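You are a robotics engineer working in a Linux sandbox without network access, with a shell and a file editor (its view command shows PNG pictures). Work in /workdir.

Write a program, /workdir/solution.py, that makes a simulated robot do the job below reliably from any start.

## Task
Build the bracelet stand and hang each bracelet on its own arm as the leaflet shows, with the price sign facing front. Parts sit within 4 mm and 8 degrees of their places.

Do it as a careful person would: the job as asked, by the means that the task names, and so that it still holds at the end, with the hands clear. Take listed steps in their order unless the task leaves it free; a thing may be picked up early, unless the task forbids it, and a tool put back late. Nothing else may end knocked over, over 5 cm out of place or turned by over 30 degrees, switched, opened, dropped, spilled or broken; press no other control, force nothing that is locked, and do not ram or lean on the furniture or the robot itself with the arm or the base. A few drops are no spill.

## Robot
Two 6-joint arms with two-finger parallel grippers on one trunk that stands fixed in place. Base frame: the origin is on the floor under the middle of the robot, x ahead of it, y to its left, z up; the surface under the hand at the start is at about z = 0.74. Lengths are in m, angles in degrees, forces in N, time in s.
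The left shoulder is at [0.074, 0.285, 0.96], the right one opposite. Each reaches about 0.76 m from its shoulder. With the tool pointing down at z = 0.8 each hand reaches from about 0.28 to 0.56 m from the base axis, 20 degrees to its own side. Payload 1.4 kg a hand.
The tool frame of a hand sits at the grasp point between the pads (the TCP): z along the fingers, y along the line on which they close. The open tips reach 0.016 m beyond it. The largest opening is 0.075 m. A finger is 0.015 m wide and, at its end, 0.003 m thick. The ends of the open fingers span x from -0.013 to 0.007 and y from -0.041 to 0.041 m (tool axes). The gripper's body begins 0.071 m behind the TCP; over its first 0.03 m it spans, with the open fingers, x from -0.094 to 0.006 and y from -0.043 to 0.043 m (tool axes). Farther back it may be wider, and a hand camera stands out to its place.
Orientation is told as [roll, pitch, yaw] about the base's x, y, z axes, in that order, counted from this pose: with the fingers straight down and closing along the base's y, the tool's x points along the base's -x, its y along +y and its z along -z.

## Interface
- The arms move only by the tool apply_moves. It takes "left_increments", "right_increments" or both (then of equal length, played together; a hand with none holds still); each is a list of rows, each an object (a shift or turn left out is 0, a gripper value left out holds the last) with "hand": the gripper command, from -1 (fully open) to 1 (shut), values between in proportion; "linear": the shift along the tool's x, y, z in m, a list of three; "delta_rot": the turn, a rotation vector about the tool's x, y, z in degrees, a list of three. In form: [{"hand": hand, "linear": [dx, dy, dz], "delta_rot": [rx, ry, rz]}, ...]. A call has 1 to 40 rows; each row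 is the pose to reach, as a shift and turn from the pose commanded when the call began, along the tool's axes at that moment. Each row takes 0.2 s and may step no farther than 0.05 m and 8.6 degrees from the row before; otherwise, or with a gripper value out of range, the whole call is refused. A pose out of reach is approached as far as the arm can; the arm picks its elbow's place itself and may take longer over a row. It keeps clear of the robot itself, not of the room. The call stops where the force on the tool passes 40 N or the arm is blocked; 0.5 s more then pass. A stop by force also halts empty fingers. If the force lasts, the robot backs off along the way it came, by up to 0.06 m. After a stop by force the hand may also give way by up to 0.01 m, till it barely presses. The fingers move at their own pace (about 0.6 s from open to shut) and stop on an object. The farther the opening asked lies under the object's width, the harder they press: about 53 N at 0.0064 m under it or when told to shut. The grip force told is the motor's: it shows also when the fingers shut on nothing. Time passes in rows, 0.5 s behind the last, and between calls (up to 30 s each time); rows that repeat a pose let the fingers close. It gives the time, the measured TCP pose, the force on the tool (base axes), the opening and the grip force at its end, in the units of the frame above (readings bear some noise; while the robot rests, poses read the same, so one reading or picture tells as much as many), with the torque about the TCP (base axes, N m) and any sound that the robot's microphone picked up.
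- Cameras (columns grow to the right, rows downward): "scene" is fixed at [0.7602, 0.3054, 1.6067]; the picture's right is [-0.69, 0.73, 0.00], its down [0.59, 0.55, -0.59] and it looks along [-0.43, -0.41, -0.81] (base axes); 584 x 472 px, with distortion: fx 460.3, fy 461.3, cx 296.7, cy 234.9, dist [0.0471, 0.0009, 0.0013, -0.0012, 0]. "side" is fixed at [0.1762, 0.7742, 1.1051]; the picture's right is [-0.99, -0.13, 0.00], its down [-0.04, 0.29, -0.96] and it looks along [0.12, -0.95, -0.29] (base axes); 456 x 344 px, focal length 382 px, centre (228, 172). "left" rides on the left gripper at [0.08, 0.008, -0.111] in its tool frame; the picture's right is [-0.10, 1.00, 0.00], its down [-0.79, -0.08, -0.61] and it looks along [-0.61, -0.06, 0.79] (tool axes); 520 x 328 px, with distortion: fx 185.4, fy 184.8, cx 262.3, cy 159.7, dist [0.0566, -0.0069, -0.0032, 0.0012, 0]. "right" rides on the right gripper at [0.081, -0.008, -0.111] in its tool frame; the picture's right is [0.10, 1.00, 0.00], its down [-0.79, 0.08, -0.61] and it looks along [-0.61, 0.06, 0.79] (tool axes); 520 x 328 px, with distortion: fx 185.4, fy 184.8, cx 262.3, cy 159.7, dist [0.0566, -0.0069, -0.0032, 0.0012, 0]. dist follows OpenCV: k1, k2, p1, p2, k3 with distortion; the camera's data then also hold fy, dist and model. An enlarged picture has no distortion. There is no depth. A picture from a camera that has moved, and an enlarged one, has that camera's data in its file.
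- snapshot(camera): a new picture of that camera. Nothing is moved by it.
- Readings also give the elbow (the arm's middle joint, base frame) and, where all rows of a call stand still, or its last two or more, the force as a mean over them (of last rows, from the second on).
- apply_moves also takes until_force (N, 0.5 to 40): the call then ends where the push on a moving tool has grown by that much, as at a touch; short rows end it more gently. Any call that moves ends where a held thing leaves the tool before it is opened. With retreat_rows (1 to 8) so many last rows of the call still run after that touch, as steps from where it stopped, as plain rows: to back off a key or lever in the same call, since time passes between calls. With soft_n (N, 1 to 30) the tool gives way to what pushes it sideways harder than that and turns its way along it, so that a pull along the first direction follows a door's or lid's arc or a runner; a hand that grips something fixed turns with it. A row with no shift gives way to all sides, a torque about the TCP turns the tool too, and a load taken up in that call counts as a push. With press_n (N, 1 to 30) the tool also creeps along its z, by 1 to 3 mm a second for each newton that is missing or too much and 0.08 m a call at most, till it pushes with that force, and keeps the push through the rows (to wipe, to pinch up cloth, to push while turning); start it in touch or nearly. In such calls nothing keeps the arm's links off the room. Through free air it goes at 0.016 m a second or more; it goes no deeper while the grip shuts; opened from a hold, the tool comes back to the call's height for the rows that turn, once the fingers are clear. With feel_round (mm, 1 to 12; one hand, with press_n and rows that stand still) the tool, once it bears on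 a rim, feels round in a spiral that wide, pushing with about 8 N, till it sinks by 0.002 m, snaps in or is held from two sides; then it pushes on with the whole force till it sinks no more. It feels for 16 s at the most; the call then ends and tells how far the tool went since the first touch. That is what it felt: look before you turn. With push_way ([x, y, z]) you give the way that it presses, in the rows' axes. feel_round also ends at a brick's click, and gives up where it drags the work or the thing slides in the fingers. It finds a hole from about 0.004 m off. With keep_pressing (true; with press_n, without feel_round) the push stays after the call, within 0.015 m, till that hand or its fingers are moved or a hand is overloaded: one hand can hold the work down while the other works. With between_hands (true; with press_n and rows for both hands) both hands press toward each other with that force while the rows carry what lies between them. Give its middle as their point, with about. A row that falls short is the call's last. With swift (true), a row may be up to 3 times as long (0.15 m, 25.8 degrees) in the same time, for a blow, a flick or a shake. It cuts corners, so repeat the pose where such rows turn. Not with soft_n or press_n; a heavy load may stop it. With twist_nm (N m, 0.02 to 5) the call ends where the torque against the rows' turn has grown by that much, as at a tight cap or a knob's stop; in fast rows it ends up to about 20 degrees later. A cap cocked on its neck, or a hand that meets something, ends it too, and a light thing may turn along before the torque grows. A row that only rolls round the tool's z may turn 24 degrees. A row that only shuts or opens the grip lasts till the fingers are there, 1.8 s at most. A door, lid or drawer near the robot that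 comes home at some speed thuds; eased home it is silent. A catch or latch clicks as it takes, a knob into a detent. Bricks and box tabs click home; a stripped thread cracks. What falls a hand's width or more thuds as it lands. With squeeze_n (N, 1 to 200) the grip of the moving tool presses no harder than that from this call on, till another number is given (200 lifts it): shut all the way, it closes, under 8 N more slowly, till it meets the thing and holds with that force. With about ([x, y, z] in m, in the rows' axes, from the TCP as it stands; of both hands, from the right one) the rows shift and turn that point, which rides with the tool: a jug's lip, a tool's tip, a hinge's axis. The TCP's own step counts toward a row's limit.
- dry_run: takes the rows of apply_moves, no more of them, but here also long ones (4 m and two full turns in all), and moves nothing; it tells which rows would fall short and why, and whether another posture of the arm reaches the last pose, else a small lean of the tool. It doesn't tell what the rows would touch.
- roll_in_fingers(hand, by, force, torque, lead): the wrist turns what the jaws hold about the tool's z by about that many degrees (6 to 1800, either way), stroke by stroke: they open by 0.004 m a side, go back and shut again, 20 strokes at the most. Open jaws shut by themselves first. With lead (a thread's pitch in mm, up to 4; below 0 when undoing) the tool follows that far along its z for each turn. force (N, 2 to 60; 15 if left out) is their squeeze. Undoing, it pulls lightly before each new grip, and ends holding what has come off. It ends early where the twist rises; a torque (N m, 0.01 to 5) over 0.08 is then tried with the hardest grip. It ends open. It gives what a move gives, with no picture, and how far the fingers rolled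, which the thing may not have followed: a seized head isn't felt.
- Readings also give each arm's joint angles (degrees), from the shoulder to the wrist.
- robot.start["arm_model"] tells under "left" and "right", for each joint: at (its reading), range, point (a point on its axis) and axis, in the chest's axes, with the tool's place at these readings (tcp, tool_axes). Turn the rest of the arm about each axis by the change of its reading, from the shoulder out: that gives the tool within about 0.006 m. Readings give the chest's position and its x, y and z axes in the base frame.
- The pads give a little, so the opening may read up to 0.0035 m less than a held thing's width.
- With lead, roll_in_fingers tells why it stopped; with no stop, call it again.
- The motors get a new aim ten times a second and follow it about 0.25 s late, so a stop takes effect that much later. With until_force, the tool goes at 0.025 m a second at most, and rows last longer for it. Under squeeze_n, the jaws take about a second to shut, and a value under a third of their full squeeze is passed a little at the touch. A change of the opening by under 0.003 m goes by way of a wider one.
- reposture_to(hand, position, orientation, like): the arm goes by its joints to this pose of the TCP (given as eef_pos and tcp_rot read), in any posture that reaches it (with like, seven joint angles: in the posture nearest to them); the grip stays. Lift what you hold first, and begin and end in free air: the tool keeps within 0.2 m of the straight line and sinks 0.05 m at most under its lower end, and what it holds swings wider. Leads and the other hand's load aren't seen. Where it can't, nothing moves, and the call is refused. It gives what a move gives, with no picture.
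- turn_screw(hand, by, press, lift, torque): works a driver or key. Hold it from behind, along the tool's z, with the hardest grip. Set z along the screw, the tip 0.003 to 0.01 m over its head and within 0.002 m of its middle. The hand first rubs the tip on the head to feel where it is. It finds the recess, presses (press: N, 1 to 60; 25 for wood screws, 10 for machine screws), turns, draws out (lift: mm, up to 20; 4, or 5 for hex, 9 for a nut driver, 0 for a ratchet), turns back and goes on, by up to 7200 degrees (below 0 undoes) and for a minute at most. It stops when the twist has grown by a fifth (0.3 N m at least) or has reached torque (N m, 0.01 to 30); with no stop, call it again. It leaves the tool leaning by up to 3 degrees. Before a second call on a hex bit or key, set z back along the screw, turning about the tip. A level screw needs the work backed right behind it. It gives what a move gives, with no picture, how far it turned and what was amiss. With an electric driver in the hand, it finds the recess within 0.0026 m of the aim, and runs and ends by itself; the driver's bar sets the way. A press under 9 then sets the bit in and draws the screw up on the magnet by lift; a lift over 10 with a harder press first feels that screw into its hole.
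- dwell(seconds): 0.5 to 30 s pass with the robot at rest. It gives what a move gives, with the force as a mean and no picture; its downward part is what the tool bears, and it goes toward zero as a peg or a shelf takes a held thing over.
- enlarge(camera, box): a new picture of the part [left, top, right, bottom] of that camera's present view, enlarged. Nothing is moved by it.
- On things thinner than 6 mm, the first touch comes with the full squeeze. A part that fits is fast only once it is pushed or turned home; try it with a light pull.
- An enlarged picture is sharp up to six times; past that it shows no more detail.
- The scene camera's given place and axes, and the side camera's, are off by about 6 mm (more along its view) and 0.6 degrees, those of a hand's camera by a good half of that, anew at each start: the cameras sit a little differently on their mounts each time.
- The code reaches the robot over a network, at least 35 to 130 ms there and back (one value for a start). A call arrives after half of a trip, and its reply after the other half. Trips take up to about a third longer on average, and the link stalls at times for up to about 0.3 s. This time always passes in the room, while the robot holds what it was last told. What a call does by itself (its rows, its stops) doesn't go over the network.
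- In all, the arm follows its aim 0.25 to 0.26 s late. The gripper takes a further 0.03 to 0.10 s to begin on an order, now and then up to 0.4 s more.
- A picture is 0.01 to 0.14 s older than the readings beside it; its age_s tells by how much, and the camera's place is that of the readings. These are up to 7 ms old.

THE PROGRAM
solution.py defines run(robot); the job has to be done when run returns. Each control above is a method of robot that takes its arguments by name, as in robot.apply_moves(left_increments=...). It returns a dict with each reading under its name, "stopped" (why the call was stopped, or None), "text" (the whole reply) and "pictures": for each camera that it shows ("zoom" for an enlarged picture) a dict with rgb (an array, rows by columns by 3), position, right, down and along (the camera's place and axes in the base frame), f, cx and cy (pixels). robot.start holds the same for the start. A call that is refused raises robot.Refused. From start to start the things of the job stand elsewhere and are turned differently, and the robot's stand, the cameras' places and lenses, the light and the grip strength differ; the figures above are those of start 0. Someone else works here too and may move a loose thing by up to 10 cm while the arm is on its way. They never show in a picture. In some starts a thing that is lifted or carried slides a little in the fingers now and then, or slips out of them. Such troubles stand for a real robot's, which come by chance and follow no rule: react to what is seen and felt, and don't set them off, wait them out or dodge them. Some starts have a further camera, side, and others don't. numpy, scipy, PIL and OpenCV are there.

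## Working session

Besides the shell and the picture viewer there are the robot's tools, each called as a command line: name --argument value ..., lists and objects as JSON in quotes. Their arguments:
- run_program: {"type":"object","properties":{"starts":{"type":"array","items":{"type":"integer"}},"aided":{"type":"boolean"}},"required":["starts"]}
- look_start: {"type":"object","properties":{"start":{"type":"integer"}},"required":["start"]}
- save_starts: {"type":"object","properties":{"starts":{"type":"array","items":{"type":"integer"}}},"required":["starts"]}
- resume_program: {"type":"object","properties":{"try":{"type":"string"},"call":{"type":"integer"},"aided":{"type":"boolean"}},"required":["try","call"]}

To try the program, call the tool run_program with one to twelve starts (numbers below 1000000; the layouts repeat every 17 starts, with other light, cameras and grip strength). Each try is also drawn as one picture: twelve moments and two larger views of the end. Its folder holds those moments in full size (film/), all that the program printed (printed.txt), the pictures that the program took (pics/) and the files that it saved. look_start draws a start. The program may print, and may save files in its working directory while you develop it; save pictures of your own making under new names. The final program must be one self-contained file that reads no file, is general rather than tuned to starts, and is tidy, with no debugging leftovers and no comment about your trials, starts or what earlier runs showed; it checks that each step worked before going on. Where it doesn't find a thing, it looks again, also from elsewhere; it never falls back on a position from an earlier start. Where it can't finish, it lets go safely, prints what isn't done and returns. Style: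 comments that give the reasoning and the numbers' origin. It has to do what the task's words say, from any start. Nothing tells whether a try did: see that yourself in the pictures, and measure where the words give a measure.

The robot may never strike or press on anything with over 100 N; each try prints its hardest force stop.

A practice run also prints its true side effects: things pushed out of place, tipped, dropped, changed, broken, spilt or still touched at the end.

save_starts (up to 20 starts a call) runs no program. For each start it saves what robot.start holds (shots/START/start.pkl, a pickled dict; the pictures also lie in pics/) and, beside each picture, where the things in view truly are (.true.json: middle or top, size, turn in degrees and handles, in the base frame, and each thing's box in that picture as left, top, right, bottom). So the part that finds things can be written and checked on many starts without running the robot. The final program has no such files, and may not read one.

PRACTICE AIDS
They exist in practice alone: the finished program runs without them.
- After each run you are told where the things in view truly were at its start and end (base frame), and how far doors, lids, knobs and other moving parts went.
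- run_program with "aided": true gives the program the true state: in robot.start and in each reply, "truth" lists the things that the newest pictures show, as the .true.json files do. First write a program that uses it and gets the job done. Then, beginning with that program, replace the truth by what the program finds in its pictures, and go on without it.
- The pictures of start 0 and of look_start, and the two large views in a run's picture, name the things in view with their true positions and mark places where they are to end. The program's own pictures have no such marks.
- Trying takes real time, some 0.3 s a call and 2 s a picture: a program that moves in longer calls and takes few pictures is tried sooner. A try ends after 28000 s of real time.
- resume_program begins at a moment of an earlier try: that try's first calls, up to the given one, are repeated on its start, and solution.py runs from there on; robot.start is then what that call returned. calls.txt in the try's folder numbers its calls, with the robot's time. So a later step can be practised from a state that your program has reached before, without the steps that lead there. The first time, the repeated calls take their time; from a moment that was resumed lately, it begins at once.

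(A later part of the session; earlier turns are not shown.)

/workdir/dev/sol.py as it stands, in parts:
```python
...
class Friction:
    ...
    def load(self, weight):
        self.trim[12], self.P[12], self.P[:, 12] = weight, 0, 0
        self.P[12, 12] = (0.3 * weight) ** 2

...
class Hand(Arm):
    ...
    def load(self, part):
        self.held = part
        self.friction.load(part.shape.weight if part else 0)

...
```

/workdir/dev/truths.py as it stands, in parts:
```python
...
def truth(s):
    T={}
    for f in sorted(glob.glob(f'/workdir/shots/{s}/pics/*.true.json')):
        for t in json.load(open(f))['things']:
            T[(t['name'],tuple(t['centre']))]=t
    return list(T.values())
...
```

```bash
cd /workdir; cat src/h_skills.py
```

```text
# ------------------------------------------------------------------------------------- handling a part

def make_sure(hand, body, face_on=False):
    """Sees a body where it is thought to be, with another camera or from elsewhere if need be."""
    world, spots = hand.world, apply(body.pose, [p for _, p in body.shape.spots])
    face_on |= body.kind in BRACELETS and body.parent in world.arms
    for name in (hand.name, "scene", hand.other.name):
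        if share_seen(world, name, spots, body) > 0.3 and not (face_on and edge_on(world.cameras[name], body)):
            if look(world, name, [body], hull_of(body, 0.025))[body]:
                return
    if not hand.other.held and go_and_see(hand.other, spots, body, across=body.pose[:3, [0, 2]] * face_on):
        look(world, hand.other.name, [], spots, enlarged=False)
        seen = look(world, hand.other.name, [body], hull_of(body, 0.025))[body]
        hand.other.park()
        if seen:
            return
    raise Missing(body)


def look_round(hand, centre, *bodies):
    """Ties the hand to all that stands about a place, and makes sure of the bodies named."""
    for body, seen in look(hand.world, hand.name, bodies, centre[None], enlarged=False).items():
        if seen is False:
            make_sure(hand, body)


def check_hold(hand):
    """Finds out how the part sits in the fingers, where it may have slid or turned."""
    part = hand.held
    if not hand.grips():
        raise Missing(part, "has slipped out of the fingers")
    # It slides mostly downward, which the hand's own camera may not notice.
    down = np.r_[hand.pose[2, :3] * [0.003, 0, 0.003] @ part.local[:3, :3], 0, 0, 0]
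    part.loosen(in_hand(part.local, [0.001, 0.0001, 0.001], [0.2, 1, 0.2]) + np.outer(down, down))
    make_sure(hand, part)


def close_on(hold, part):
    """Brings a hand to a part that stands somewhere or is held by the other hand, and shuts it there.

    Gives the part's pose in the hand.
    """
    hand, world = hold.hand, part.world

    def aim(back):
        return part.pose @ hold.grasp @ at(z=-back)

    hand.travel(aim(BACK), hold.width + 2 * PLAY, short=0.06)
    look_round(hand, part.pose[:3, 3], part)
    hand.travel(aim(BACK))
    for back in (BACK / 2, 0):
        make_sure(hand, part)
        hand.slide(aim(back))
    # The pads set three of the six freedoms right as they shut.
    local = inv(hold.grasp @ from_twist(to_twist(inv(aim(0)) @ hand.pose) * [1, 0, 1, 0, 1, 0]))
    hand.grip(0)
    hand.width = hold.width
    if not (hand.grips() and hold.width - 0.005 < hand.opening < hold.width + 0.004):
        hand.grip(hold.width + 2 * PLAY)
        hand.withdraw(hand.pose @ at(z=-BACK))
        raise Missing(part, "is not between the fingers")
    return local


def grasp(hold, part):
    local = close_on(hold, part)
    part.put(local, in_hand(local, [0.001, 0.0004, 0.001], [1, 2, 1]), hold.hand)
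    part.give = in_hand(local, [0.012, 0.001, 0.012], [1.5, 10, 1.5]) + spread(0, [0, 8 * (part.kind in BRACELETS), 0])
    hold.hand.load(part)


def let_go(hand):
    hand.load(None)
    hand.grip(hand.width + 2 * PLAY)
    hand.withdraw(hand.pose @ at(z=-BACK))


def back_off(hand):
    """Leaves a tight place the way that is safe there: a part is lifted, other things are let go of."""
    part = hand.held
    if part and not hand.grips():
        part.put(Body.NOWHERE, spread(0, 0))
        part.fallen = True
        hand.load(None)
    elif part and bar_through(part):
        part.attach(bar_through(part))
        hand.load(None)
    if not hand.held and hand.grips() and hand.grip_force > 10:
        hand.grip(hand.opening + 2 * PLAY)
    if hand.room(hand.angles[None], hand.obstacles())[0] < 0.004 and not (hand.held and part.kind in BRACELETS):
        with suppress(Trouble):
            hand.withdraw(at(z=0.03) @ hand.pose if hand.held else hand.pose @ at(z=-0.03))


def comes_along(hand, bearer, seat):
    """Whether the thing that the held part stood in has been lifted with it."""
    world = hand.world
    view, before = picture(world, hand.name), world.snapshot()
    bearer.loosen(spread([0.003, 0.003, 0.015], 2))
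    match = Match(view, [bearer], 12)
    risen = (view.pose @ match.moved(0) @ seat - bearer.pose @ seat)[2, 3]
    world.restore(before)
    world.remove(view)
    print("   along %.2f %.1f" % (match.score, risen * 1e3))
    return match.score > 0.6 and risen > 0.014


def pick(hold, part):
    hand, bearer, seat, way = hold.hand, part.parent, part.local, origin(part).way
    hand.other.park()
    grasp(hold, part)
    start = hand.pose
    hand.slide(*[at(*shift) @ start for shift in way], step=0.003)
    # A tenon can wedge in its hole.
    if bearer is not None and part.kind in POSTS and comes_along(hand, bearer, seat):
        hand.slide(start, step=0.002)
        part.put(seat, spread(0.0005, 1), bearer)
        let_go(hand)
        raise Missing(bearer, "was lifted with the " + part.kind)
    check_hold(hand)


def take_over(hold, part):
    giver = hold.hand.other
    hold.hand.park()
    giver.travel(hold.poses[0] @ inv(part.local))
    check_hold(giver)
    grasp(hold, part)
    let_go(giver)
    check_hold(hold.hand)


def shaken(hand, parent):
    """Any touch may have nudged the stand, bent the arm or turned the part between the pads."""
    hand.held.loosen(in_hand(hand.held.local, [0.0007, 0.0001, 0.0007], [0.1, 0.5, 0.1]))
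    parent.root.loosen(resting(parent.root.pose, 0.001, 0.3, 0.01))
    hand.loosen(0.3)


def watch(hand, parent, spot, half, within):
    """Looks at the held part and its parent about a spot, till their gap there is known within so much."""
    world, part, witnesses = hand.world, hand.held, []

    def look_with(name):
        before = part.local
        if share_seen(world, name, cube(spot, half / 2), part, parent) > 0.3:
            if look(world, name, [part, parent], cube(spot, half), shifted=name != hand.name)[part]:
                witnesses.append(world.cameras[name])
            # What the hand's own camera told is void if the part turns out to sit otherwise.
            if gap(before, part.local)[0] > 0.003 and name != hand.name:
                look_with(hand.name)

    def unseen():
        """Seen by its edge alone, the sign can seem far surer of its place than it is."""
        return part.kind == "sign" and all(edge_on(camera, part) for camera in witnesses)

    def doubt():
        A = adjoint(inv(at(*spot[:3, 3])) @ part.pose)[:3]
        values, vectors = np.linalg.eigh(A @ world.doubt(part, parent) @ A.T * np.outer([1, 1, 0.5], [1, 1, 0.5]))
        return np.sqrt(values[-1]), vectors[:, -1:]

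    if not hand.grips() or False in look(world, hand.name, [part, parent], cube(spot, half), shifted=False).values():
        check_hold(hand)
        look_round(hand, spot[:3, 3], parent)
        look_with(hand.name)
    for name in (hand.other.name, "scene"):
        if doubt()[0] > within * 0.7 or unseen():
            look_with(name)
    for _ in range(2):
        across = part.pose[:3, [0, 2]] if unseen() else doubt()[1]
        if (doubt()[0] > within or unseen()) and go_and_see(hand.other, cube(spot, half / 2), part, parent, across=across):
            look_round(hand.other, spot[:3, 3])
            look_with(hand.other.name)
    print("   doubt %.2f" % (doubt()[0] * 1e3))


def plug(hold, part, joint):
    """Sets the held part into its joint, sees it home and lets go."""
    hand, parent, depth = hold.hand, joint.parent, joint.depth
    turn = inv(hold.poses[-1]) @ joint.pose()
    part.reframe(turn)
    # A bar that has fallen may have landed on any side, and its socket does not show from above.
    unsure = part.kind == "bar" and part.fallen
    # A degree's turn moves the ends of the sign by all of its slot's play.
    half, askew = (0.04, 0.4) if part.kind == "sign" else (0.02, 1.0)

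    def aim(height, shift=(0, 0), yaw=0):
        return joint.pose(height) @ at(*shift) @ rz(yaw) @ inv(part.local)

    def tip():
        return (part.local @ joint.tip)[:3, 3]

    def offset():
        return apply(inv(joint.pose() @ joint.tip) @ hand.pose, [tip()])[0]

    def poised(shift, askew):
        return hand.poised(aim(depth - joint.lead_in, shift), tip(), HOVER + joint.lead_in, askew)

    def wiggle(target, goal):
        """Circles about a target under a light, growing push, till the part is down to a goal height.

        The circling keeps the joints from sticking, so that the hole can lead the part. The arm skids off
        what it presses on, so each round is shifted by what the last one missed.
        """
        middle = target
        for count in range(7):
            if offset()[2] > goal:
                height = min(offset()[2], depth) - 0.001
                circle = [aim(height, middle + 0.0014 * rz(a)[:2, 0], 2 * askew * rz(a)[1, 0]) for a in range(45, 720, 60)]
                hand.slide(*circle, aim(height, middle), press=0.6 + 0.3 * count, point=joint.mouth[:3, 3])
                middle = np.clip(middle + 0.7 * (target - offset()[:2]), -0.006, 0.006)
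                print("   wiggled", offset() * 1e3)
        return offset()[2] <= goal

    def enter(shift):
        shaken(hand, parent)
        for _ in range(2):
            watch(hand, parent, joint.mouth @ at(z=HOVER / 2), half, 0.0005)
            print("   offset", offset() * 1e3)
            if hand.line_up(lambda: poised(shift, askew), askew) < 0.5:
                break
        hand.lower(tip(), offset()[2] - depth + 0.005)
        print("   lowered", offset() * 1e3)
        return wiggle(shift, depth - 0.0035)

    def sink():
        for _ in range(2):
            for newtons in (0, 4, 8):
                if offset()[2] > 0.001:
                    hand.slide(aim(-0.002, offset()[:2] / 2), step=0.002, press=newtons, point=joint.mouth[:3, 3])
                    print("   pushed", newtons, offset() * 1e3)
            shaken(hand, parent)
            watch(hand, parent, joint.mouth, half, 0.001)
            print("   offset", offset() * 1e3)
            if offset()[2] < 0.0025:
                return True
            wiggle(offset()[:2] / 2, offset()[2] - 0.002)
        return False

    hand.other.park()
    hand.travel(aim(depth + HOVER + 0.004), short=0.05)
    check_hold(hand)
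    look_round(hand, joint.mouth[:3, 3], parent, part)
    # The soft wrist lets a blocked part skid away from it but not toward it, so the aim is a little short.
    strut = apply(inv(joint.mouth), [links(hand.side, hand.reach(aim(depth)))[4][:3, 3]])[0]
    short = joint.lead_in / 3 * np.clip(5 * strut[:2] / max(strut[2], 0.01), -1, 1)
    hand.travel(at(z=0.002) @ forward(hand.side, poised(short, 0)))
    for attempt in range(2 if unsure else 6):
        # Should the sight be a little off, later tries scatter round the aim.
        if enter(short + RANDOM.normal(0, 0.0002 * attempt, 2)) and sink():
            break
        hand.slide(aim(depth + 0.003, offset()[:2]), aim(depth + HOVER), step=0.002)
        part.loosen(in_hand(part.local, [0.002, 0.0003, 0.002], [0.3, 2, 0.3]))
        check_hold(hand)
    else:
        if unsure:
            part.reframe(inv(turn) @ rx(90))
        raise Trouble(f"the {part.kind} does not enter its joint")
    joint.take(part)
    let_go(hand)
    make_sure(hand, part, face_on=part.kind == "sign")


def hang(hold, part, peg):
    """Threads the held bracelet onto its bar, unless it is on already, and lets go."""
    hand, bar = hold.hand, peg.parent
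    local, way = inv(bar.pose) @ hold.poses[-1], peg.site(part).way

    def aim(shift):
        return at(*shift) @ bar.pose @ local @ inv(part.local)

    def miss():
        """How far the ring is from where it is to be let go, in the bar's axes."""
        return (inv(bar.pose) @ part.pose - local)[:3, 3]

    print("   twist %.0f lean %.0f" % (np.degrees(np.arctan(local[1, 1] / local[0, 1])), np.degrees(np.arcsin(local[2, 1]))))
    if not bar_through(part):
        hand.other.park()
        hand.travel(aim(way[-1]), short=0.05)
        check_hold(hand)
        look_round(hand, bar.pose[:3, 3], bar, part)
        hand.travel(aim(way[-1]))
        look_round(hand, bar.pose[:3, 3], bar, part)
        check_hold(hand)
        shaken(hand, bar)
        watch(hand, bar, bar.pose @ at(np.sign(local[0, 3]) * 0.09), 0.05, 0.0012)
    hand.slide(*[aim(shift) for shift in way[::-1]])
    shaken(hand, bar)
    watch(hand, bar, part.pose, 0.055, 0.0015)
    print("   threaded", miss() * 1e3)
    if norm(miss() - way[0]) > 0.013:
        hand.withdraw(at(*way[-1] - way[0]) @ hand.pose)
        raise Missing(part, "bracelet has not slipped onto its bar")
    for count in range(5):
        if not count or abs(miss()[0]) > 0.0007:
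            hand.slide(aim([0, 0, 0]), step=0.002)
            print("   placed", miss() * 1e3)
    part.reframe(min(part.shape.turns, key=lambda T: gap(peg.seat, local @ T)[1]))
    peg.take(part)
    let_go(hand)
    look_round(hand, bar.pose[:3, 3], bar)
    make_sure(hand, part)


def set_down(hand):
    """Puts the held part on a free patch of the table."""
    part, world = hand.held, hand.world
    obstacles, n = hand.obstacles(), 300
    places = at(uniform(0.25, 0.6, n), hand.side * uniform(-0.1, 0.55, n), TABLE + 0.002) @ rz(uniform(-180, 180, n))
    poses = chain(places, part.shape.rests, part.shape.turns[::len(part.shape.turns) // 8 + 1])
    balls = part.shape.balls
    poses = poses[clearance(apply(poses, balls[:, :3]), balls[:, 3], obstacles, 0, 0.05) > 0.04]
    # It must lie safely, so the lower its middle the better.
    site = Site(poses, [(0, 0, 0.03)], 100 * (apply(poses, [part.shape.middle])[:, 0, 2] - TABLE))
    holds = best_holds(hand, [site], inv(part.local)[None], np.array([hand.width]), np.zeros(1), obstacles, 1.5)
    if not holds:
        raise Trouble(f"no place to set the {part.kind} down")
    pose = holds[0].poses[0]
    hand.travel(at(z=0.03) @ pose @ inv(part.local))
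    look_round(hand, pose[:3, 3])
    hand.slide(pose @ inv(part.local))
    part.put(at(z=-0.002) @ pose, resting(pose, 0.005, 6))
    let_go(hand)


def drag(post, shift):
    """Shifts the stand over the table by a post that stands in it."""
    world, base, obstacles = post.world, post.parent, scenery(post)
    grasps, widths, costs = post.shape.grasps(3000)
    # Held low, the post levers least in its hole.
    costs += 30 * (apply(post.pose, grasps[:, :3, 3])[:, 2] - TABLE)
    holds = [h for hand in world.arms for h in best_holds(hand, [Site(post.pose, [shift])], grasps, widths, costs, obstacles)[:1]]
    if not holds:
        raise Trouble("no grasp to shift the stand by")
    hold = min(holds, key=lambda h: h.cost)
    hand, way = hold.hand, shift / norm(shift)
    hand.other.park()
    close_on(hold, post)
    start, before = hand.pose, base.pose
    # The soft arm would trail by 5 mm for each newton of the stand's friction, so it is told to pull as well.
    with suppress(Trouble):
        for newtons in range(4, 13):
            if (hand.pose - start)[:3, 3] @ way < norm(shift) - 0.005:
                hand.slide(at(*shift) @ start, step=0.002, press=newtons, point=start[:3, 3], way=way)
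    turn = hand.pose @ inv(start)
    moved = at(*hand.pose[:2, 3]) @ rz(np.degrees(np.arctan2(turn[1, 0], turn[0, 0]))) @ at(*-start[:2, 3]) @ before
    base.put(moved, resting(moved, 0.005, 4))
    let_go(hand)
    look_round(hand, post.pose[:3, 3], base, post)
```

```bash
cd /workdir; cat src/g_planning.py; cat dev/exp11.py dev/exp3.py dev/harness.py
```

```text
# ------------------------------------------------------------------------------------ choosing grasps

# The open fingers keep this far from a part, and come and go along this much of the tool's axis.
PLAY, BACK = 0.007, 0.036
# A part waits this far over its joint; a shorter move would be spoilt by the joints' sticking.
HOVER = 0.012
# The costs below are rough risks on one scale, on which passing a part to the other hand counts this much.
PASSING = 2.5

Hold = namedtuple("Hold", "cost hand grasp width poses")


class Site:
    """Where a part is taken or left: the poses that it may have, and the shifts that lead it away."""

    def __init__(self, poses, way, costs=0.0):
        self.poses, self.way = np.reshape(poses, (-1, 4, 4)), np.array(way, float)
        self.costs = costs * np.ones(len(self.poses))

    def stops(self, H):
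        """Hand poses that the site calls for, each with the gap between the pads and the part."""
        return ([(H @ at(z=-back), PLAY) for back in (0, BACK / 2, BACK)]
                + [(at(*shift) @ H, 0) for shift in self.way])

    def postures(self, hand, grasps, slack):
        """Cost for each grasp and each of the poses, from the nearness of the joints' ends."""
        H, slack = (self.poses[None] @ grasps[:, None]).reshape(-1, 4, 4), min(slack, 1.0)
        index = np.flatnonzero(headroom(inverse(hand.side, H)) > -slack)
        least = np.min([headroom(inverse(hand.side, T)) for T, _ in self.stops(H[index])], 0)
        costs = np.full(len(H), np.inf)
        costs[index] = np.where(least > -slack, 2.5 * np.exp(-least / 7), np.inf)
        return costs.reshape(len(grasps), -1) + self.costs

    def crowding(self, hand, grasps, widths, costs, obstacles, slack):
        """Adds to such costs, for each grasp's best poses, what the nearness of obstacles is worth."""
        most = min(max(12, 1500 // len(costs)), costs.shape[1])
        costs = np.where(costs <= np.sort(costs, 1)[:, most - 1:most], costs, np.inf)
        g, p = np.nonzero(np.isfinite(costs))
        room = np.full(len(g), 0.03)
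        for T, play in self.stops(self.poses[p] @ grasps[g]):
            i = np.flatnonzero(room > -0.001 * slack)
            if len(i):
                points = arm_balls(hand.side, inverse(hand.side, T[i]), widths[g[i]] + 2 * play)
                room[i] = np.minimum(room[i], arm_room(points, obstacles))
        costs[g, p] += np.where(room > -0.001 * slack, 5 * np.exp(-np.maximum(room, -0.004) / 0.004), np.inf)
        return costs


def bar_through(part):
    """The bar that runs through a bracelet; None if there is none."""
    return next((bar for bar in part.world.bodies if bar.kind == "bar" and part.kind in BRACELETS and not bar.lost
                 and (abs((inv(bar.pose) @ part.pose)[:3, 3]) < [0.085, 0.02, 0.025]).all()), None)


def origin(part):
    """The site at which a part is taken. A bracelet that hangs is only raised off its bar."""
    return Site(part.pose, [(0, 0, 0.005)] if bar_through(part) else [(0, 0, 0.015), (0, 0, 0.032)])


class Joint:
    """A plug-in joint. The part sinks by depth to its seat on the parent; tip is its spot that enters first."""

    def __init__(self, parent, seat, depth, lead_in, tip=EYE):
        self.parent, self.seat, self.depth, self.lead_in, self.tip = parent, seat, depth, lead_in, tip

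    def pose(self, height=0.0):
        return self.parent.pose @ at(z=height) @ self.seat

    @property
    def mouth(self):
        return self.pose(self.depth) @ self.tip

    def guesses(self):
        """Poses that a part may have been left in here, home or on the rim, each with its covariance and parent."""
        return [(self.seat, spread([0.0003, 0.0003, 0.001], 0.7), self.parent),
                (at(z=self.depth) @ self.seat, spread([0.003, 0.003, 0.002], 2), self.parent)]

    def take(self, part):
        part.put(*self.guesses()[0])
        part.give = spread([0.0005, 0.0005, 0.005], 1.5)

    def holds(self, part):
        return part.parent is self.parent and (part.bears or gap(part.local @ self.tip, self.seat @ self.tip)[0] < 0.003)

    def site(self, part):
        return Site(self.pose() @ part.shape.turns, [(0, 0, self.depth / 2), (0, 0, self.depth + HOVER)])


class Peg:
    """A bracelet's place on an arm of a bar. Unless exact, any place on that arm will do."""
    # The ring's inside, and how far its middle hangs under the bar's axis.
    INSIDE = Beads.CIRCLE - Beads.BEAD
    DROOP = INSIDE - 0.0155

    def __init__(self, parent, x, exact):
        self.parent, self.seat, self.exact = parent, at(x, 0, -self.DROOP) @ rz(90), exact

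    def guesses(self):
        return [(at(x) @ self.seat @ rz(yaw), spread([0.001, 0.004, 0.001], [3, 6, 7]), self.parent)
                for x in (0, -0.012, 0.012, -0.024, 0.024) for yaw in (0, -18, 18)]

    def take(self, part):
        part.put(*self.guesses()[0])

    def holds(self, part):
        # The task allows 4 mm and 8 degrees; a little of that is left to the error of sight.
        off, askew = abs(part.local[0, 3] - self.seat[0, 3]), np.degrees(np.arccos(min(abs(part.local[0, 1]), 1)))
        return part.parent is self.parent and (off < 0.0035 and askew < 7.5 if self.exact else off < 0.03)

    def site(self, part):
        """The ring is let go just over the bar. A lean, for the hand's sake, swings out by itself; a twist stays."""
        bar, x = self.parent.pose, self.seat[0, 3]
        # The bar dips under the ring by the play in its socket, so that the ring lands a little farther out.
        release = bar @ at(-0.0005 * np.sign(x), 0, 0.003) @ self.seat
        yaw, lean = (a.ravel() for a in np.meshgrid([-12, -4, 0, 4, 12], [-24, -12, 0, 12, 24]))
        poses = release @ at(z=self.INSIDE) @ rz(yaw) @ rx(lean) @ at(z=-self.INSIDE)
        # It comes from 22 mm past the bar's end, with the bar in its middle.
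        outs = [0] if bar_through(part) else np.linspace(0, 0.108 - abs(x), 3)
        way = [np.sign(x) * out * bar[:3, 0] + [0, 0, 0.008 * (len(outs) > 1)] for out in outs]
        others, balls = scenery(part, self.parent), part.shape.balls
        room = np.min([clearance(apply(at(*s) @ poses, balls[:, :3]), balls[:, 3], others) for s in way], 0)
        costs = (yaw / 5) ** 2 + (lean / 20) ** 2 + 3 * np.exp(-room / 0.003)
        keep = np.argsort(costs)[:17]
        return Site(chain(poses[keep], part.shape.turns), way, np.repeat(costs[keep], len(part.shape.turns)))


def scenery(part, *without):
    """The obstacles that stay while a part is handled."""
    return [(SHAPES["trunk"], EYE)] + [b.obstacle for b in part.world.bodies if b not in (part, *without)]


def best_holds(hand, sites, grasps, widths, costs, obstacles, slack=0.0):
    """Grasps that serve at all the sites, best first. With slack the hand may graze things by so many mm."""
    tables = []
    for site in sites:
        tables.append(np.vstack([site.postures(hand, grasps[i:i + 100], slack) for i in range(0, len(grasps), 100)]))
        keep = np.isfinite(tables[-1]).any(1)
        grasps, widths, costs, tables = grasps[keep], widths[keep], costs[keep], [t[keep] for t in tables]
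        if not keep.any():
            return []
    least = costs + sum(t.min(1) for t in tables)
    order, found = np.argsort(least), []
    for first in range(0, len(order), 100):
        i, rated = order[first:first + 100], []
        if len(found) > 30 and min(f.cost for f in found) < least[i[0]] + 0.3:
            break
        for site, table in zip(sites, tables):
            if len(i):
                rated.append(site.crowding(hand, grasps[i], widths[i], table[i], obstacles, slack))
                keep = np.isfinite(rated[-1]).any(1)
                i, rated = i[keep], [r[keep] for r in rated]
        found += [Hold(costs[k] + sum(r[n].min() for r in rated), hand, grasps[k], widths[k],
                       [site.poses[r[n].argmin()] for site, r in zip(sites, rated)]) for n, k in enumerate(i)]
    return sorted(found, key=lambda f: f.cost)


def hand_balls(hold):
    """The balls of a hand that holds a part or backs away from it, in the part's frame."""
    fingers = [apply(at(y=s * (hold.width / 2 + play)), FINGER_BALLS[:, :3] * [1, s, 1])
               for play in (0, PLAY) for s in (1, -1)]
    return apply(hold.grasp, np.vstack([np.array(ARM_BALLS[6])[:, :3]] + fingers))


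def sharing(first, second):
    """For each pair from two lists of holds, the cost of having both hands on the part."""
    radii = np.r_[RADII[HAND], RADII[FINGERS]]
    theirs = np.vstack([hand_balls(hold) for hold in second])
    gaps = np.array([((cdist(theirs, hand_balls(hold)) - radii).min(1).reshape(len(second), -1) - radii).min(1)
                     for hold in first])
    return np.where(gaps > 0.004, PASSING + 5 * np.exp(-abs(gaps) / 0.005), np.inf)


def meeting(giver, taker, part, obstacles):
    """A pose of the part in free air at which one hold can follow the other; None if there is none."""
    one, two = giver.hand.side, taker.hand.side
    poses = forward(one, uniform(LOW + 8, HIGH - 8, (20000, 6))) @ inv(giver.grasp)
    poses = poses[(abs(poses[:, :3, 3] - [0.4, 0, 1.02]) < [0.2, 0.25, 0.16]).all(1)]
    poses = (at(*RANDOM.normal(0, 0.04, (3, 12, 1))) @ poses).reshape(-1, 4, 4)
    q = np.array([inverse(side, poses @ hold.grasp @ at(z=-back))
                  for back in (0, BACK + 0.02) for side, hold in ((one, giver), (two, taker))])
    spare = headroom(q).min(0)
    for i in np.argsort(-spare)[:40]:
        a, b = arm_balls(one, q[0, i], giver.width), arm_balls(two, q[1, i], taker.width)
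        apart = cdist(a, b) - RADII - RADII[:, None]
        apart[HAND, HAND] = 1
        load = apply(poses[i], part.shape.balls[:, :3])
        if (spare[i] > 4 and apart.min() > 0.025 and arm_room(np.array([a, b]), obstacles).min() > 0.028
                and clearance(load[None], part.shape.balls[:, 3], obstacles)[0] > 0.028):
            return poses[i]
    return None


def plan(part, goal, slack=0):
    """The holds that bring a part to its goal, from the first (or present) one on.

    The last has the part's final pose; one that takes the part from the other hand has their meeting pose first.
    A part at the very end of the reach calls for more samples and for slack: a finger may brush the table.
    """
    hands, obstacles = part.world.arms, scenery(part)
    there, (grasps, widths, costs) = goal.site(part), part.shape.grasps(4000 * (1 + 2 * slack))
    if part.kind in POSTS or part.kind in ("cone", "sign"):
        # The hand's own camera sees the joint only in this band before the fingers.
        costs = costs + 0.8 * (abs(inv(grasps)[:, 0, 3] - 0.042) > 0.033)

    def some(hand, site):
        """Holds of all sorts that serve at one site."""
        found = best_holds(hand, [site], grasps[::3], widths[::3], 0 * costs[::3], obstacles, slack)[:60]
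        own = {g.tobytes(): c for g, c in zip(grasps, costs)}
        found = [hold._replace(cost=hold.cost + own[hold.grasp.tobytes()]) for hold in found]
        return found + best_holds(hand, [site], grasps[1::3], widths[1::3], costs[1::3], obstacles, slack)[:40]

    if part.parent in hands:
        here, now = None, Hold(0, part.parent, inv(part.local), part.parent.opening, [])
        direct = best_holds(now.hand, [there], now.grasp[None], np.array([now.width]), np.zeros(1), obstacles, slack + 1.5)
    else:
        here = origin(part)
        direct = sum((best_holds(hand, [here, there], grasps, widths, costs, obstacles, slack)[:1] for hand in hands), [])
    best = min(direct, key=lambda hold: hold.cost, default=None)
    bound = np.inf if best is None else best.cost - (0 if here else 3)
    chains, givers = [], hands if bound > PASSING + 1 and not bar_through(part) else []
    firsts = {hand: some(hand, here) if here else [now] * (hand is now.hand) for hand in givers}
    lasts = {hand: some(hand, there) for hand in givers}
    for hand in (hand for hand in givers if firsts[hand]):
        start, direct_ends, own_ends = firsts[hand], lasts[hand.other], lasts[hand]
        before = np.array([hold.cost for hold in start])[:, None]
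        if direct_ends:
            total = before + sharing(start, direct_ends) + [hold.cost for hold in direct_ends]
            chains += [(total[i, j], [start[i], direct_ends[j]]) for j, i in enumerate(total.argmin(0))]
        if own_ends:
            # The other hand holds the part for a moment, so that this one can take it anew.
            middles = [Hold(costs[k], hand.other, grasps[k], widths[k], []) for k in choice(len(grasps), 80)]
            into, onward = before + sharing(start, middles), sharing(middles, own_ends) + [h.cost for h in own_ends]
            chains += [(into[:, m].min() + hold.cost + onward[m].min(),
                        [start[into[:, m].argmin()], hold, own_ends[onward[m].argmin()]]) for m, hold in enumerate(middles)]
    for cost, holds in sorted(chains, key=lambda c: c[0])[:25]:
        if cost < bound:
            poses = [meeting(a, b, part, obstacles) for a, b in zip(holds, holds[1:])]
            if all(pose is not None for pose in poses):
                return holds[:1] + [hold._replace(poses=[pose] + hold.poses) for hold, pose in zip(holds[1:], poses)]
    if best is None and slack == 4:
        raise Missing(part, "has no grasp that brings it to its place")
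    return [best] if best else plan(part, goal, slack + 2)
_deliver=Job.deliver
def deliver(self,part,goal):
    checkpoint(self); c=DEV['calls']; _deliver(self,part,goal)
    print('DONE',part.kind,DEV['calls']-c,to_twist(inv(goal.seat)@part.local)*MM); DEV['sum'].append(f"{part.kind.split()[0]}:{DEV['calls']-c}")
Job.deliver=deliver
_recover=Job.recover
def recover(self,trouble,failures):
    DEV['sum'].append(f"[c{DEV['calls']} p{DEV['pics']} {trouble}]"); print('RECOVER',DEV['calls'],trouble); checkpoint(self,str(trouble),getattr(trouble,'body',None),failures); _recover(self,trouble,failures)
Job.recover=recover
_call2=World.call
def call2(self,control,**a):
    if DEV['calls']>DEV.get('cap',1200) or time.time()-DEV['t0']>3600: raise RuntimeError('cap')
    return _call2(self,control,**a)
World.call=call2
def verdict(robot):
    r=robot.snapshot(camera='scene')
    if 'truth' not in r: return ''
    T=r['truth']; T=T['things'] if isinstance(T,dict) else T; json.dump(T,open('truth.json','w'))
    b=next(t for t in T if t['name']=='stand base'); B=at(*b['centre'][:2],TABLE)@rz(b['yaw']); out=[]; n=0
    Z={'short post':(.793,.836),'medium post':(.820,.891),'tall post':(.848,.946)}
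    want=[(k,0,POSTS[k][1],Z[k][0],90) for k in POSTS]+[(' bar',0,POSTS[k][1],Z[k][1],180) for k in POSTS]+[('cone',*CONE_HOLE,.790,1),('sign',*SIGN_SLOT,.781,360)]
    want+=[(c+' stone',x,POSTS[k][1],Z[k][1]-.012,180) for c,(k,x) in BRACELETS.items()]
    for k,x,y,z,per in want:
        c=[(apply(inv(B),[t['centre']])[0]-[x,y,z-TABLE],t) for t in T if k in t['name']]
        if not c: out.append(k+' unseen'); continue
        e,t=min(c,key=lambda c:norm(c[0])); a=(t['yaw']-b['yaw']+per/2)%per-per/2
        if 'stone' in k: out.append('%s %.0f/%.0f'%(k[:3],norm(e)*1e3,a)+'!'*int(norm(e)>.004 or abs(a)>8))
        elif norm(e)>.003 or abs(a)>5: out.append(f'BAD {k} {e*1e3} {a:.0f}')
    return 'truth: '+' '.join(out)
_run=run
def run(robot):
    DEV['robot']=robot; sys.stdout=Tee(); DEV['sum']=[]; DEV['t0']=time.time()
    try: _run(robot)
    except Exception as e:
        import traceback; say('cap' if str(e)=='cap' else traceback.format_exc()[-700:])
    try: say(verdict(robot))
    except Exception as e: say('no verdict',repr(e))
    say(' '.join(DEV['sum']),'| calls',DEV['calls'],'cpu %.0f'%time.process_time(),'real %.0f'%(time.time()-DEV['t0']))
START=int(os.getcwd().split('start')[-1])
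# start: (kind dropped, share of the way, roll, steps kept)
INJ={71:('bar',.3,90,'tall'),72:('bar',.75,0,'tall'),73:('bar',.5,-90,'tall'),76:('tall post',.3,0,'tall'),77:('short post',.8,0,'short'),78:('medium post',.6,0,'medium'),
     80:('cone',.3,0,'cone'),81:('cone',.9,0,'cone'),82:('pink',.3,0,'tall'),84:('blue',.8,0,'tall')}[START]
_steps=Job.steps
def steps(self):
    S=_steps(self); k=INJ[0]
    if 'post' in k or k=='cone': return [s for s in S if s[0].kind==k]
    return [s for s in S if s[0].kind=='tall post' or s[0].kind=='bar' and s[1].parent.kind=='tall post' or s[0].kind==k!='bar']
Job.steps=steps; Job.make_room=lambda self: None
_travel=Hand.travel
def travel(self,pose,*a,**k):
    if self.held and self.held.kind==INJ[0] and not DEV.get('dropped') and k.get('short'):
        DEV['dropped']=True; d=gap(self.pose,pose)[0]
        _travel(self,pose,short=max(d*(1-INJ[1]),.03))
        if INJ[2]:
            P=self.held.pose
            for z in (0.03,0.06,0.1):
              for s in (1,-1):
                try: _travel(self,at(z=z)@P@rx(s*INJ[2]*.85)@inv(self.held.local)); break
                except Trouble as e: print('no roll',e)
              else: continue
              break
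        print('DROP at',self.held.pose[:3,3]*1e3,self.held.pose[:3,2]); self.grip(.06); self.grip(0); self.grip(0)
        raise Trouble('the held thing left the tool')
    return _travel(self,pose,*a,**k)
Hand.travel=travel
DEV['cap']=600
def verdict(robot): return ''
_deliver=Job.deliver
def deliver(self,part,goal):
    checkpoint(self); c=DEV['calls']; _deliver(self,part,goal)
    print('DONE',part.kind,DEV['calls']-c,to_twist(inv(goal.seat)@part.local)*MM); DEV['sum'].append(f"{part.kind.split()[0]}:{DEV['calls']-c}")
Job.deliver=deliver
_recover=Job.recover
def recover(self,trouble,failures):
    DEV['sum'].append(f"[c{DEV['calls']} p{DEV['pics']} {trouble}]"); print('RECOVER',DEV['calls'],trouble); checkpoint(self,str(trouble),getattr(trouble,'body',None),failures); _recover(self,trouble,failures)
Job.recover=recover
_call2=World.call
def call2(self,control,**a):
    if DEV['calls']>DEV.get('cap',1200) or time.time()-DEV['t0']>3600: raise RuntimeError('cap')
    return _call2(self,control,**a)
World.call=call2
def verdict(robot):
    r=robot.snapshot(camera='scene')
    if 'truth' not in r: return ''
    T=r['truth']; T=T['things'] if isinstance(T,dict) else T; json.dump(T,open('truth.json','w'))
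    b=next(t for t in T if t['name']=='stand base'); B=at(*b['centre'][:2],TABLE)@rz(b['yaw']); out=[]; n=0
    Z={'short post':(.793,.836),'medium post':(.820,.891),'tall post':(.848,.946)}
    want=[(k,0,POSTS[k][1],Z[k][0],90) for k in POSTS]+[(' bar',0,POSTS[k][1],Z[k][1],180) for k in POSTS]+[('cone',*CONE_HOLE,.790,1),('sign',*SIGN_SLOT,.781,360)]
    want+=[(c+' stone',x,POSTS[k][1],Z[k][1]-.012,180) for c,(k,x) in BRACELETS.items()]
    for k,x,y,z,per in want:
        c=[(apply(inv(B),[t['centre']])[0]-[x,y,z-TABLE],t) for t in T if k in t['name']]
        if not c: out.append(k+' unseen'); continue
        e,t=min(c,key=lambda c:norm(c[0])); a=(t['yaw']-b['yaw']+per/2)%per-per/2
        if 'stone' in k: out.append('%s %.0f/%.0f'%(k[:3],norm(e)*1e3,a)+'!'*int(norm(e)>.004 or abs(a)>8))
        elif norm(e)>.003 or abs(a)>5: out.append(f'BAD {k} {e*1e3} {a:.0f}')
    return 'truth: '+' '.join(out)
_run=run
def run(robot):
    DEV['robot']=robot; sys.stdout=Tee(); DEV['sum']=[]; DEV['t0']=time.time()
    try: _run(robot)
    except Exception as e:
        import traceback; say('cap' if str(e)=='cap' else traceback.format_exc()[-700:])
    try: say(verdict(robot))
    except Exception as e: say('no verdict',repr(e))
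    say(' '.join(DEV['sum']),'| calls',DEV['calls'],'cpu %.0f'%time.process_time(),'real %.0f'%(time.time()-DEV['t0']))


# ======================================================================= development only
import os, pickle, time, json, io, zlib
np.set_printoptions(precision=1, suppress=True, linewidth=200)
DEV = dict(calls=0, pics=0, log=[], t=0, draw=True)
MM = np.array([1e3] * 3 + [57.3] * 3)
def sig(world, a, b): return np.sqrt(abs(np.diag(world.doubt(a, b)))) * MM
def overlay(view, bodies, z=1):
    W = view.world; im = cv2.resize(view.rgb, None, fx=z, fy=z, interpolation=cv2.INTER_CUBIC); C = inv(view.pose)
    for b, col in zip(bodies, [(0, 255, 255), (255, 255, 0)] * 20):
        P, u, n = view.trace(b.shape, C @ b.pose, [(o.shape, C @ o.pose, -2e-4) for o in W.bodies if o is not b], b.kind != 'fingertip')
        for x, y in (u + .5) * z - .5: cv2.circle(im, (int(round(x * 16)), int(round(y * 16))), 10, col, -1, cv2.LINE_AA, 4)
    return im
_fit = fit
def fit(view, bodies, extras=(), shifted=True):
    before = [inv(view.pose) @ b.pose for b in bodies]
    state = io.BytesIO(); Saver(state).dump((view, bodies, extras, shifted))
    v = _fit(view, bodies, extras, shifted); DEV['pics'] += 1
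    os.makedirs('dbg', exist_ok=True)
    if False in v.values(): open(f"dbg/{DEV['pics']:03d}.pk", 'wb').write(zlib.compress(state.getvalue(), 1))
    print(f"  p{DEV['pics']} c{DEV['calls']} {view.name} f{view.f:.0f}", '; '.join(f"{b.kind} {v[b]} %.2f/%.2f/%d" % view.matched.get(b, (0, 0, 0)) + " moved %.1f/%.1f" % tuple(np.array(gap(T, inv(view.pose) @ b.pose)) * [1e3, 1]) for b, T in zip(bodies, before)), '+%d/%d' % (sum(b in view.matched for b in extras), len(extras)) if extras else '')
    os.makedirs('dbg', exist_ok=True); im = overlay(view, [*bodies, *extras]); cv2.putText(im, f"p{DEV['pics']} {view.name}", (4, 14), 0, .5, (255, 255, 255), 1)
    cv2.imwrite(f"dbg/{DEV['pics']:03d}.jpg", im[..., ::-1], [1, 90])
    return v
_call = World.call
def call(self, control, **a):
    r = _call(self, control, **a); DEV['calls'] += 1; DEV['reply'] = r; DEV['t'] = r.get('t', DEV['t'])
    extra = [l for l in r['text'].split('\n') if not l.startswith(('t:', 'left_', 'right_', 'chest', 'left joints', 'right joints'))]
    if extra and control != 'enlarge': print('  >>', DEV['calls'], control, extra)
    return r
World.call = call
def traced(name):
    f = globals()[name]
    def g(*a, **k):
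        print(f"{name} c{DEV['calls']} t{DEV['t']:.0f} cpu{time.process_time():.0f}", *[x.kind if isinstance(x, Body) else x.name if isinstance(x, Hand) else '%s cost %.1f at %s' % (x.hand.name, x.cost, inv(x.grasp)[:3, 3] * 1e3) for x in a if isinstance(x, (Body, Hand, Hold))])
        return f(*a, **k)
    globals()[name] = g
for n in 'pick take_over plug hang go_and_see set_down drag'.split(): traced(n)
_slide = Hand.slide
def slide(self, *poses, **k):
    _slide(self, *poses, **k)
    P = self.held.local if self.held else EYE
    print(f"  slide c{DEV['calls']} miss", ((self.pose @ P)[:3, 3] - (poses[-1] @ P)[:3, 3]) * 1e3, '%.1f deg' % gap(self.pose, poses[-1])[1], 'Fz %.0f' % self.wrench[2], 'w %.1f' % (self.opening * 1e3), 'kg %.2f' % self.friction.trim[12] if self.held else '')
Hand.slide = slide
class Saver(pickle.Pickler):
    def persistent_id(self, o):
        if isinstance(o, Shape): return next(k for k, s in SHAPES.items() if s is o)
        if o is DEV.get('robot') and o is not None: return 'ROBOT'
        if isinstance(o, type) and o.__module__ == Hand.__module__: return 'class:' + o.__name__
class Loader(pickle.Unpickler):
    def persistent_load(self, k): return DEV['robot'] if k == 'ROBOT' else globals()[k[6:]] if k.startswith('class:') else SHAPES[k]
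def checkpoint(job, *more):
    with open(f"ck{DEV['calls']}.pkl", 'wb') as f: Saver(f).dump((job, more, DEV['calls'], DEV['pics']))
    print('checkpoint', DEV['calls'], 't', DEV['t'])
def restore(path):
    job, more, DEV['calls'], DEV['pics'] = Loader(open(path, 'rb')).load()
    return (job, *more)
import sys
class Tee:
    """keeps the long log in a file, so that the tool's reply stays short"""
    def __init__(self): self.f = open('log.txt', 'w', buffering=1)
    def write(self, s): self.f.write(s)
    def flush(self): pass
def say(*a): print(*a); print(*a, file=sys.__stdout__)
_call3 = World.call
def call3(self, control, **a):
    r = _call3(self, control, **a); T = r.get('truth')
    if T:
        T = T['things'] if isinstance(T, dict) else T; last = DEV.setdefault('last', {}); held = [h.held.kind.split()[0] for h in self.arms if h.held]
        for t in T:
            n = t['name']
            if ' bar' in n or 'holder' in n: continue
            now = np.r_[np.array(t['centre']) * 1e3, t['yaw']]; d = now - last.get(n, now); d[3] = (d[3] + 90) % 180 - 90
            if any(k in n for k in held): last.pop(n, None); continue
            if n not in last or norm(d[:3]) > 2.5 or abs(d[3]) > 2.5 and 'cone' not in n:
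                if n in last: print('  TRUTH', DEV['calls'], n, d)
                last[n] = now
    return r
World.call = call3
```

```bash
cd /workdir; tail -60 runs/036_start80/log.txt | cut -c1-160; python - <<'E'
import json
t=json.load(open('runs/036_start80/truth.json'))
print(type(t), (t[-1] if isinstance(t,list) else list(t.items())[:30]))
E
```

```text
   seek red 0.82 [ 303.4 -403.5  786. ] False
   seek sign 0.92 [ 475.3 -325.5  753.6] False
   seek short post 0.92 [ 743.7 -303.3  740. ] False
   seek cone 0.95 [ 477.3 -527.   740. ] False
checkpoint 37 t 91.4
pick c37 t91 cpu14 right cost 1.3 at [14.2  0.  41.9] cone
  p1 c39 right f191 cone True 0.98/0.96/48 moved 5.0/0.5 +1/1
  p2 c41 right f322 cone True 0.90/0.74/114 moved 1.7/0.4 +1/1
  slide c42 miss [-0.   1.9  0.2] 0.4 deg Fz -1 w 36.7 
  p3 c43 right f301 cone True 0.87/0.68/115 moved 0.5/0.2 +1/1
  slide c44 miss [ 0.7  0.4 -0.3] 0.3 deg Fz -1 w 36.7 
  slide c46 miss [-0.9  0.5 -0.9] 0.3 deg Fz -0 w 25.4 kg 0.10
  p4 c47 right f277 cone True 0.95/0.92/108 moved 3.0/0.5 +1/1
plug c47 t124 cpu14 right cost 0.2 at [15.  -0.1 38.8] cone
DROP at [ 460.4 -366.8  892.3] [ 0.1 -0.1  1. ]
  >> 49 apply_moves ['heard: thud']
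Trying again: the held thing left the tool
RECOVER 51 the held thing left the tool
checkpoint 51 t 134.0
checkpoint 51 t 134.0
Trying again: the cone has not been found
RECOVER 51 the cone has not been found
checkpoint 51 t 134.0
   seek cone 0.59 [ 451.2 -362.   794.2] False
go_and_see c78 t210 cpu19 right cone
  p5 c80 right f191  +2/4
   seek cone 0.73 [323.6 144.3 745.5] False
checkpoint 80 t 220.1
pick c80 t220 cpu26 right cost 4.8 at [-12.9  -0.   28.4] cone
Trying again: right arm: no free way
RECOVER 80 right arm: no free way
checkpoint 80 t 220.1
checkpoint 105 t 301.6
pick c105 t302 cpu34 right cost 4.9 at [-9.3  0.  30.1] cone
Trying again: right arm: no free way
RECOVER 105 right arm: no free way
checkpoint 105 t 301.6
checkpoint 131 t 378.7
pick c131 t379 cpu41 right cost 4.4 at [-11.3   0.   29.3] cone
  >> 132 dry_run ['right hand would fall short: row 36, 37, 38, 39, 40 (row 36: joint 4 at its end (1 is at the shoulder); short by 0.032 m and 321.0 degrees; a
Trying again: the right arm would meet the robot's body
RECOVER 132 the right arm would meet the robot's body
checkpoint 132 t 378.7
   seek cone 0.78 [320.4 145.5 746. ] True
checkpoint 158 t 453.4
pick c158 t453 cpu49 right cost 4.7 at [-7.   0.  30.7] cone
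Trying again: right arm: no free way
RECOVER 158 right arm: no free way
checkpoint 158 t 453.4
checkpoint 186 t 535.5
pick c186 t536 cpu58 right cost 4.6 at [-8.  -0.  30.5] cone
Trying again: right arm: no free way
RECOVER 186 right arm: no free way
checkpoint 186 t 535.5
checkpoint 214 t 618.8
pick c214 t619 cpu67 right cost 4.6 at [-3.4  0.  31.4] cone
Trying again: right arm: no free way
Not in place: cone

[c51 p4 the held thing left the tool] [c51 p4 the cone has not been found] [c80 p5 right arm: no free way] [c105 p5 right arm: no free way] [c132 p5 the right aTraceback (most recent call last):
  File "<stdin>", line 2, in <module>
FileNotFoundError: [Errno 2] No such file or directory: 'runs/036_start80/truth.json'
```

```bash
cd /workdir; ls runs/036_start80 | head -40; cat runs/036_start80/printed.txt | cut -c1-300 | tail; grep -n "TRUTH\|seek" runs/036_start80/log.txt | head -40; cat dev/pk.py; cat dev/t41.py
```

```text
calls.txt
ck105.pkl
ck131.pkl
ck132.pkl
ck158.pkl
ck186.pkl
ck214.pkl
ck37.pkl
ck51.pkl
ck80.pkl
dbg
film
film.png
log.txt
pics
printed.txt
solution.py

[c51 p4 the held thing left the tool] [c51 p4 the cone has not been found] [c80 p5 right arm: no free way] [c105 p5 right arm: no free way] [c132 p5 the right arm would meet the robot's body] [c158 p5 right arm: no free way] [c186 p5 right arm: no free way] | calls 214 cpu 68 real 498
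3:   seek base 0.99 [411.6 -98.2 740. ] False
4:   seek rack 0.91 [ 547.9 -355.9  739.9] False
5:   seek tall post 0.92 [ 559.9 -423.9  746. ] False
6:   seek medium post 0.92 [ 536.6 -283.8  745.7] False
7:   seek leaflet 0.97 [667.8 229.4 740.1] False
8:   seek carton 0.76 [ 868.  -540.6  739.9] False
9:   seek bar 0.95 [597.  115.2 756.5] False
10:   seek bar 0.95 [483.2 131.  756.5] False
11:   seek bar 0.95 [446.2 307.2 756.4] False
12:   seek pink 0.91 [314.5  87.9 786.3] False
13:   seek blue 0.92 [ 307.5 -348.2  786.1] False
14:   seek black 0.92 [ 309.  -292.5  786.1] False
15:   seek green 0.91 [345.6 196.  786. ] False
16:   seek orange 0.92 [330.1 143.1 786.2] False
17:   seek red 0.82 [ 303.4 -403.5  786. ] False
18:   seek sign 0.92 [ 475.3 -325.5  753.6] False
19:   seek short post 0.92 [ 743.7 -303.3  740. ] False
20:   seek cone 0.95 [ 477.3 -527.   740. ] False
40:   seek cone 0.59 [ 451.2 -362.   794.2] False
43:   seek cone 0.73 [323.6 144.3 745.5] False
60:   seek cone 0.78 [320.4 145.5 746. ] True
import sys,io,zlib,pickle,glob,types
src=open('/workdir/dev/sol.py').read()+open('/workdir/dev/harness.py').read()
exec(compile(src,'sol','exec'),globals())
DEV['robot']=None
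def load(run,n): return Loader(io.BytesIO(zlib.decompress(open(glob.glob(f'/workdir/runs/{run}*/dbg/{n:03d}.pk')[0],'rb').read()))).load()
def ck(run,n): return restore(glob.glob(f'/workdir/runs/{run}*/ck{n}.pkl')[0])
from pk import *
job,*m=ck(sys.argv[1],int(sys.argv[2])); part,goal=job.undone()[0]; W=job.world
print(part.kind,part.pose[:3,3]*1e3,part.parent and part.parent.kind, part.pose[:3,:3])
for b in W.bodies: print('  ',b.kind,b.pose[:3,3]*1e3,end='')
print()
obstacles = [(SHAPES["trunk"], EYE)] + [(b.shape, b.pose) for b in W.bodies if b is not part]
here=Site(part.pose, [(0, 0, 0.015), (0, 0, 0.032)]); there=goal.site(part)
G=part.shape.grasps(int(sys.argv[3]) if len(sys.argv)>3 else 4000)
for h in W.arms:
    for name,s in (('here',[here]),('there',[there]),('both',[here,there])):
        f=best_holds(h,s,*G,obstacles); f0=best_holds(h,s,*G,[])
        print(h.name,name,len(f),['%.1f'%x.cost for x in f[:5]],'free',len(f0),['%.1f'%x.cost for x in f0[:3]], inverse(h.side,f[0].poses[0]@f[0].grasp) if f else '')
```

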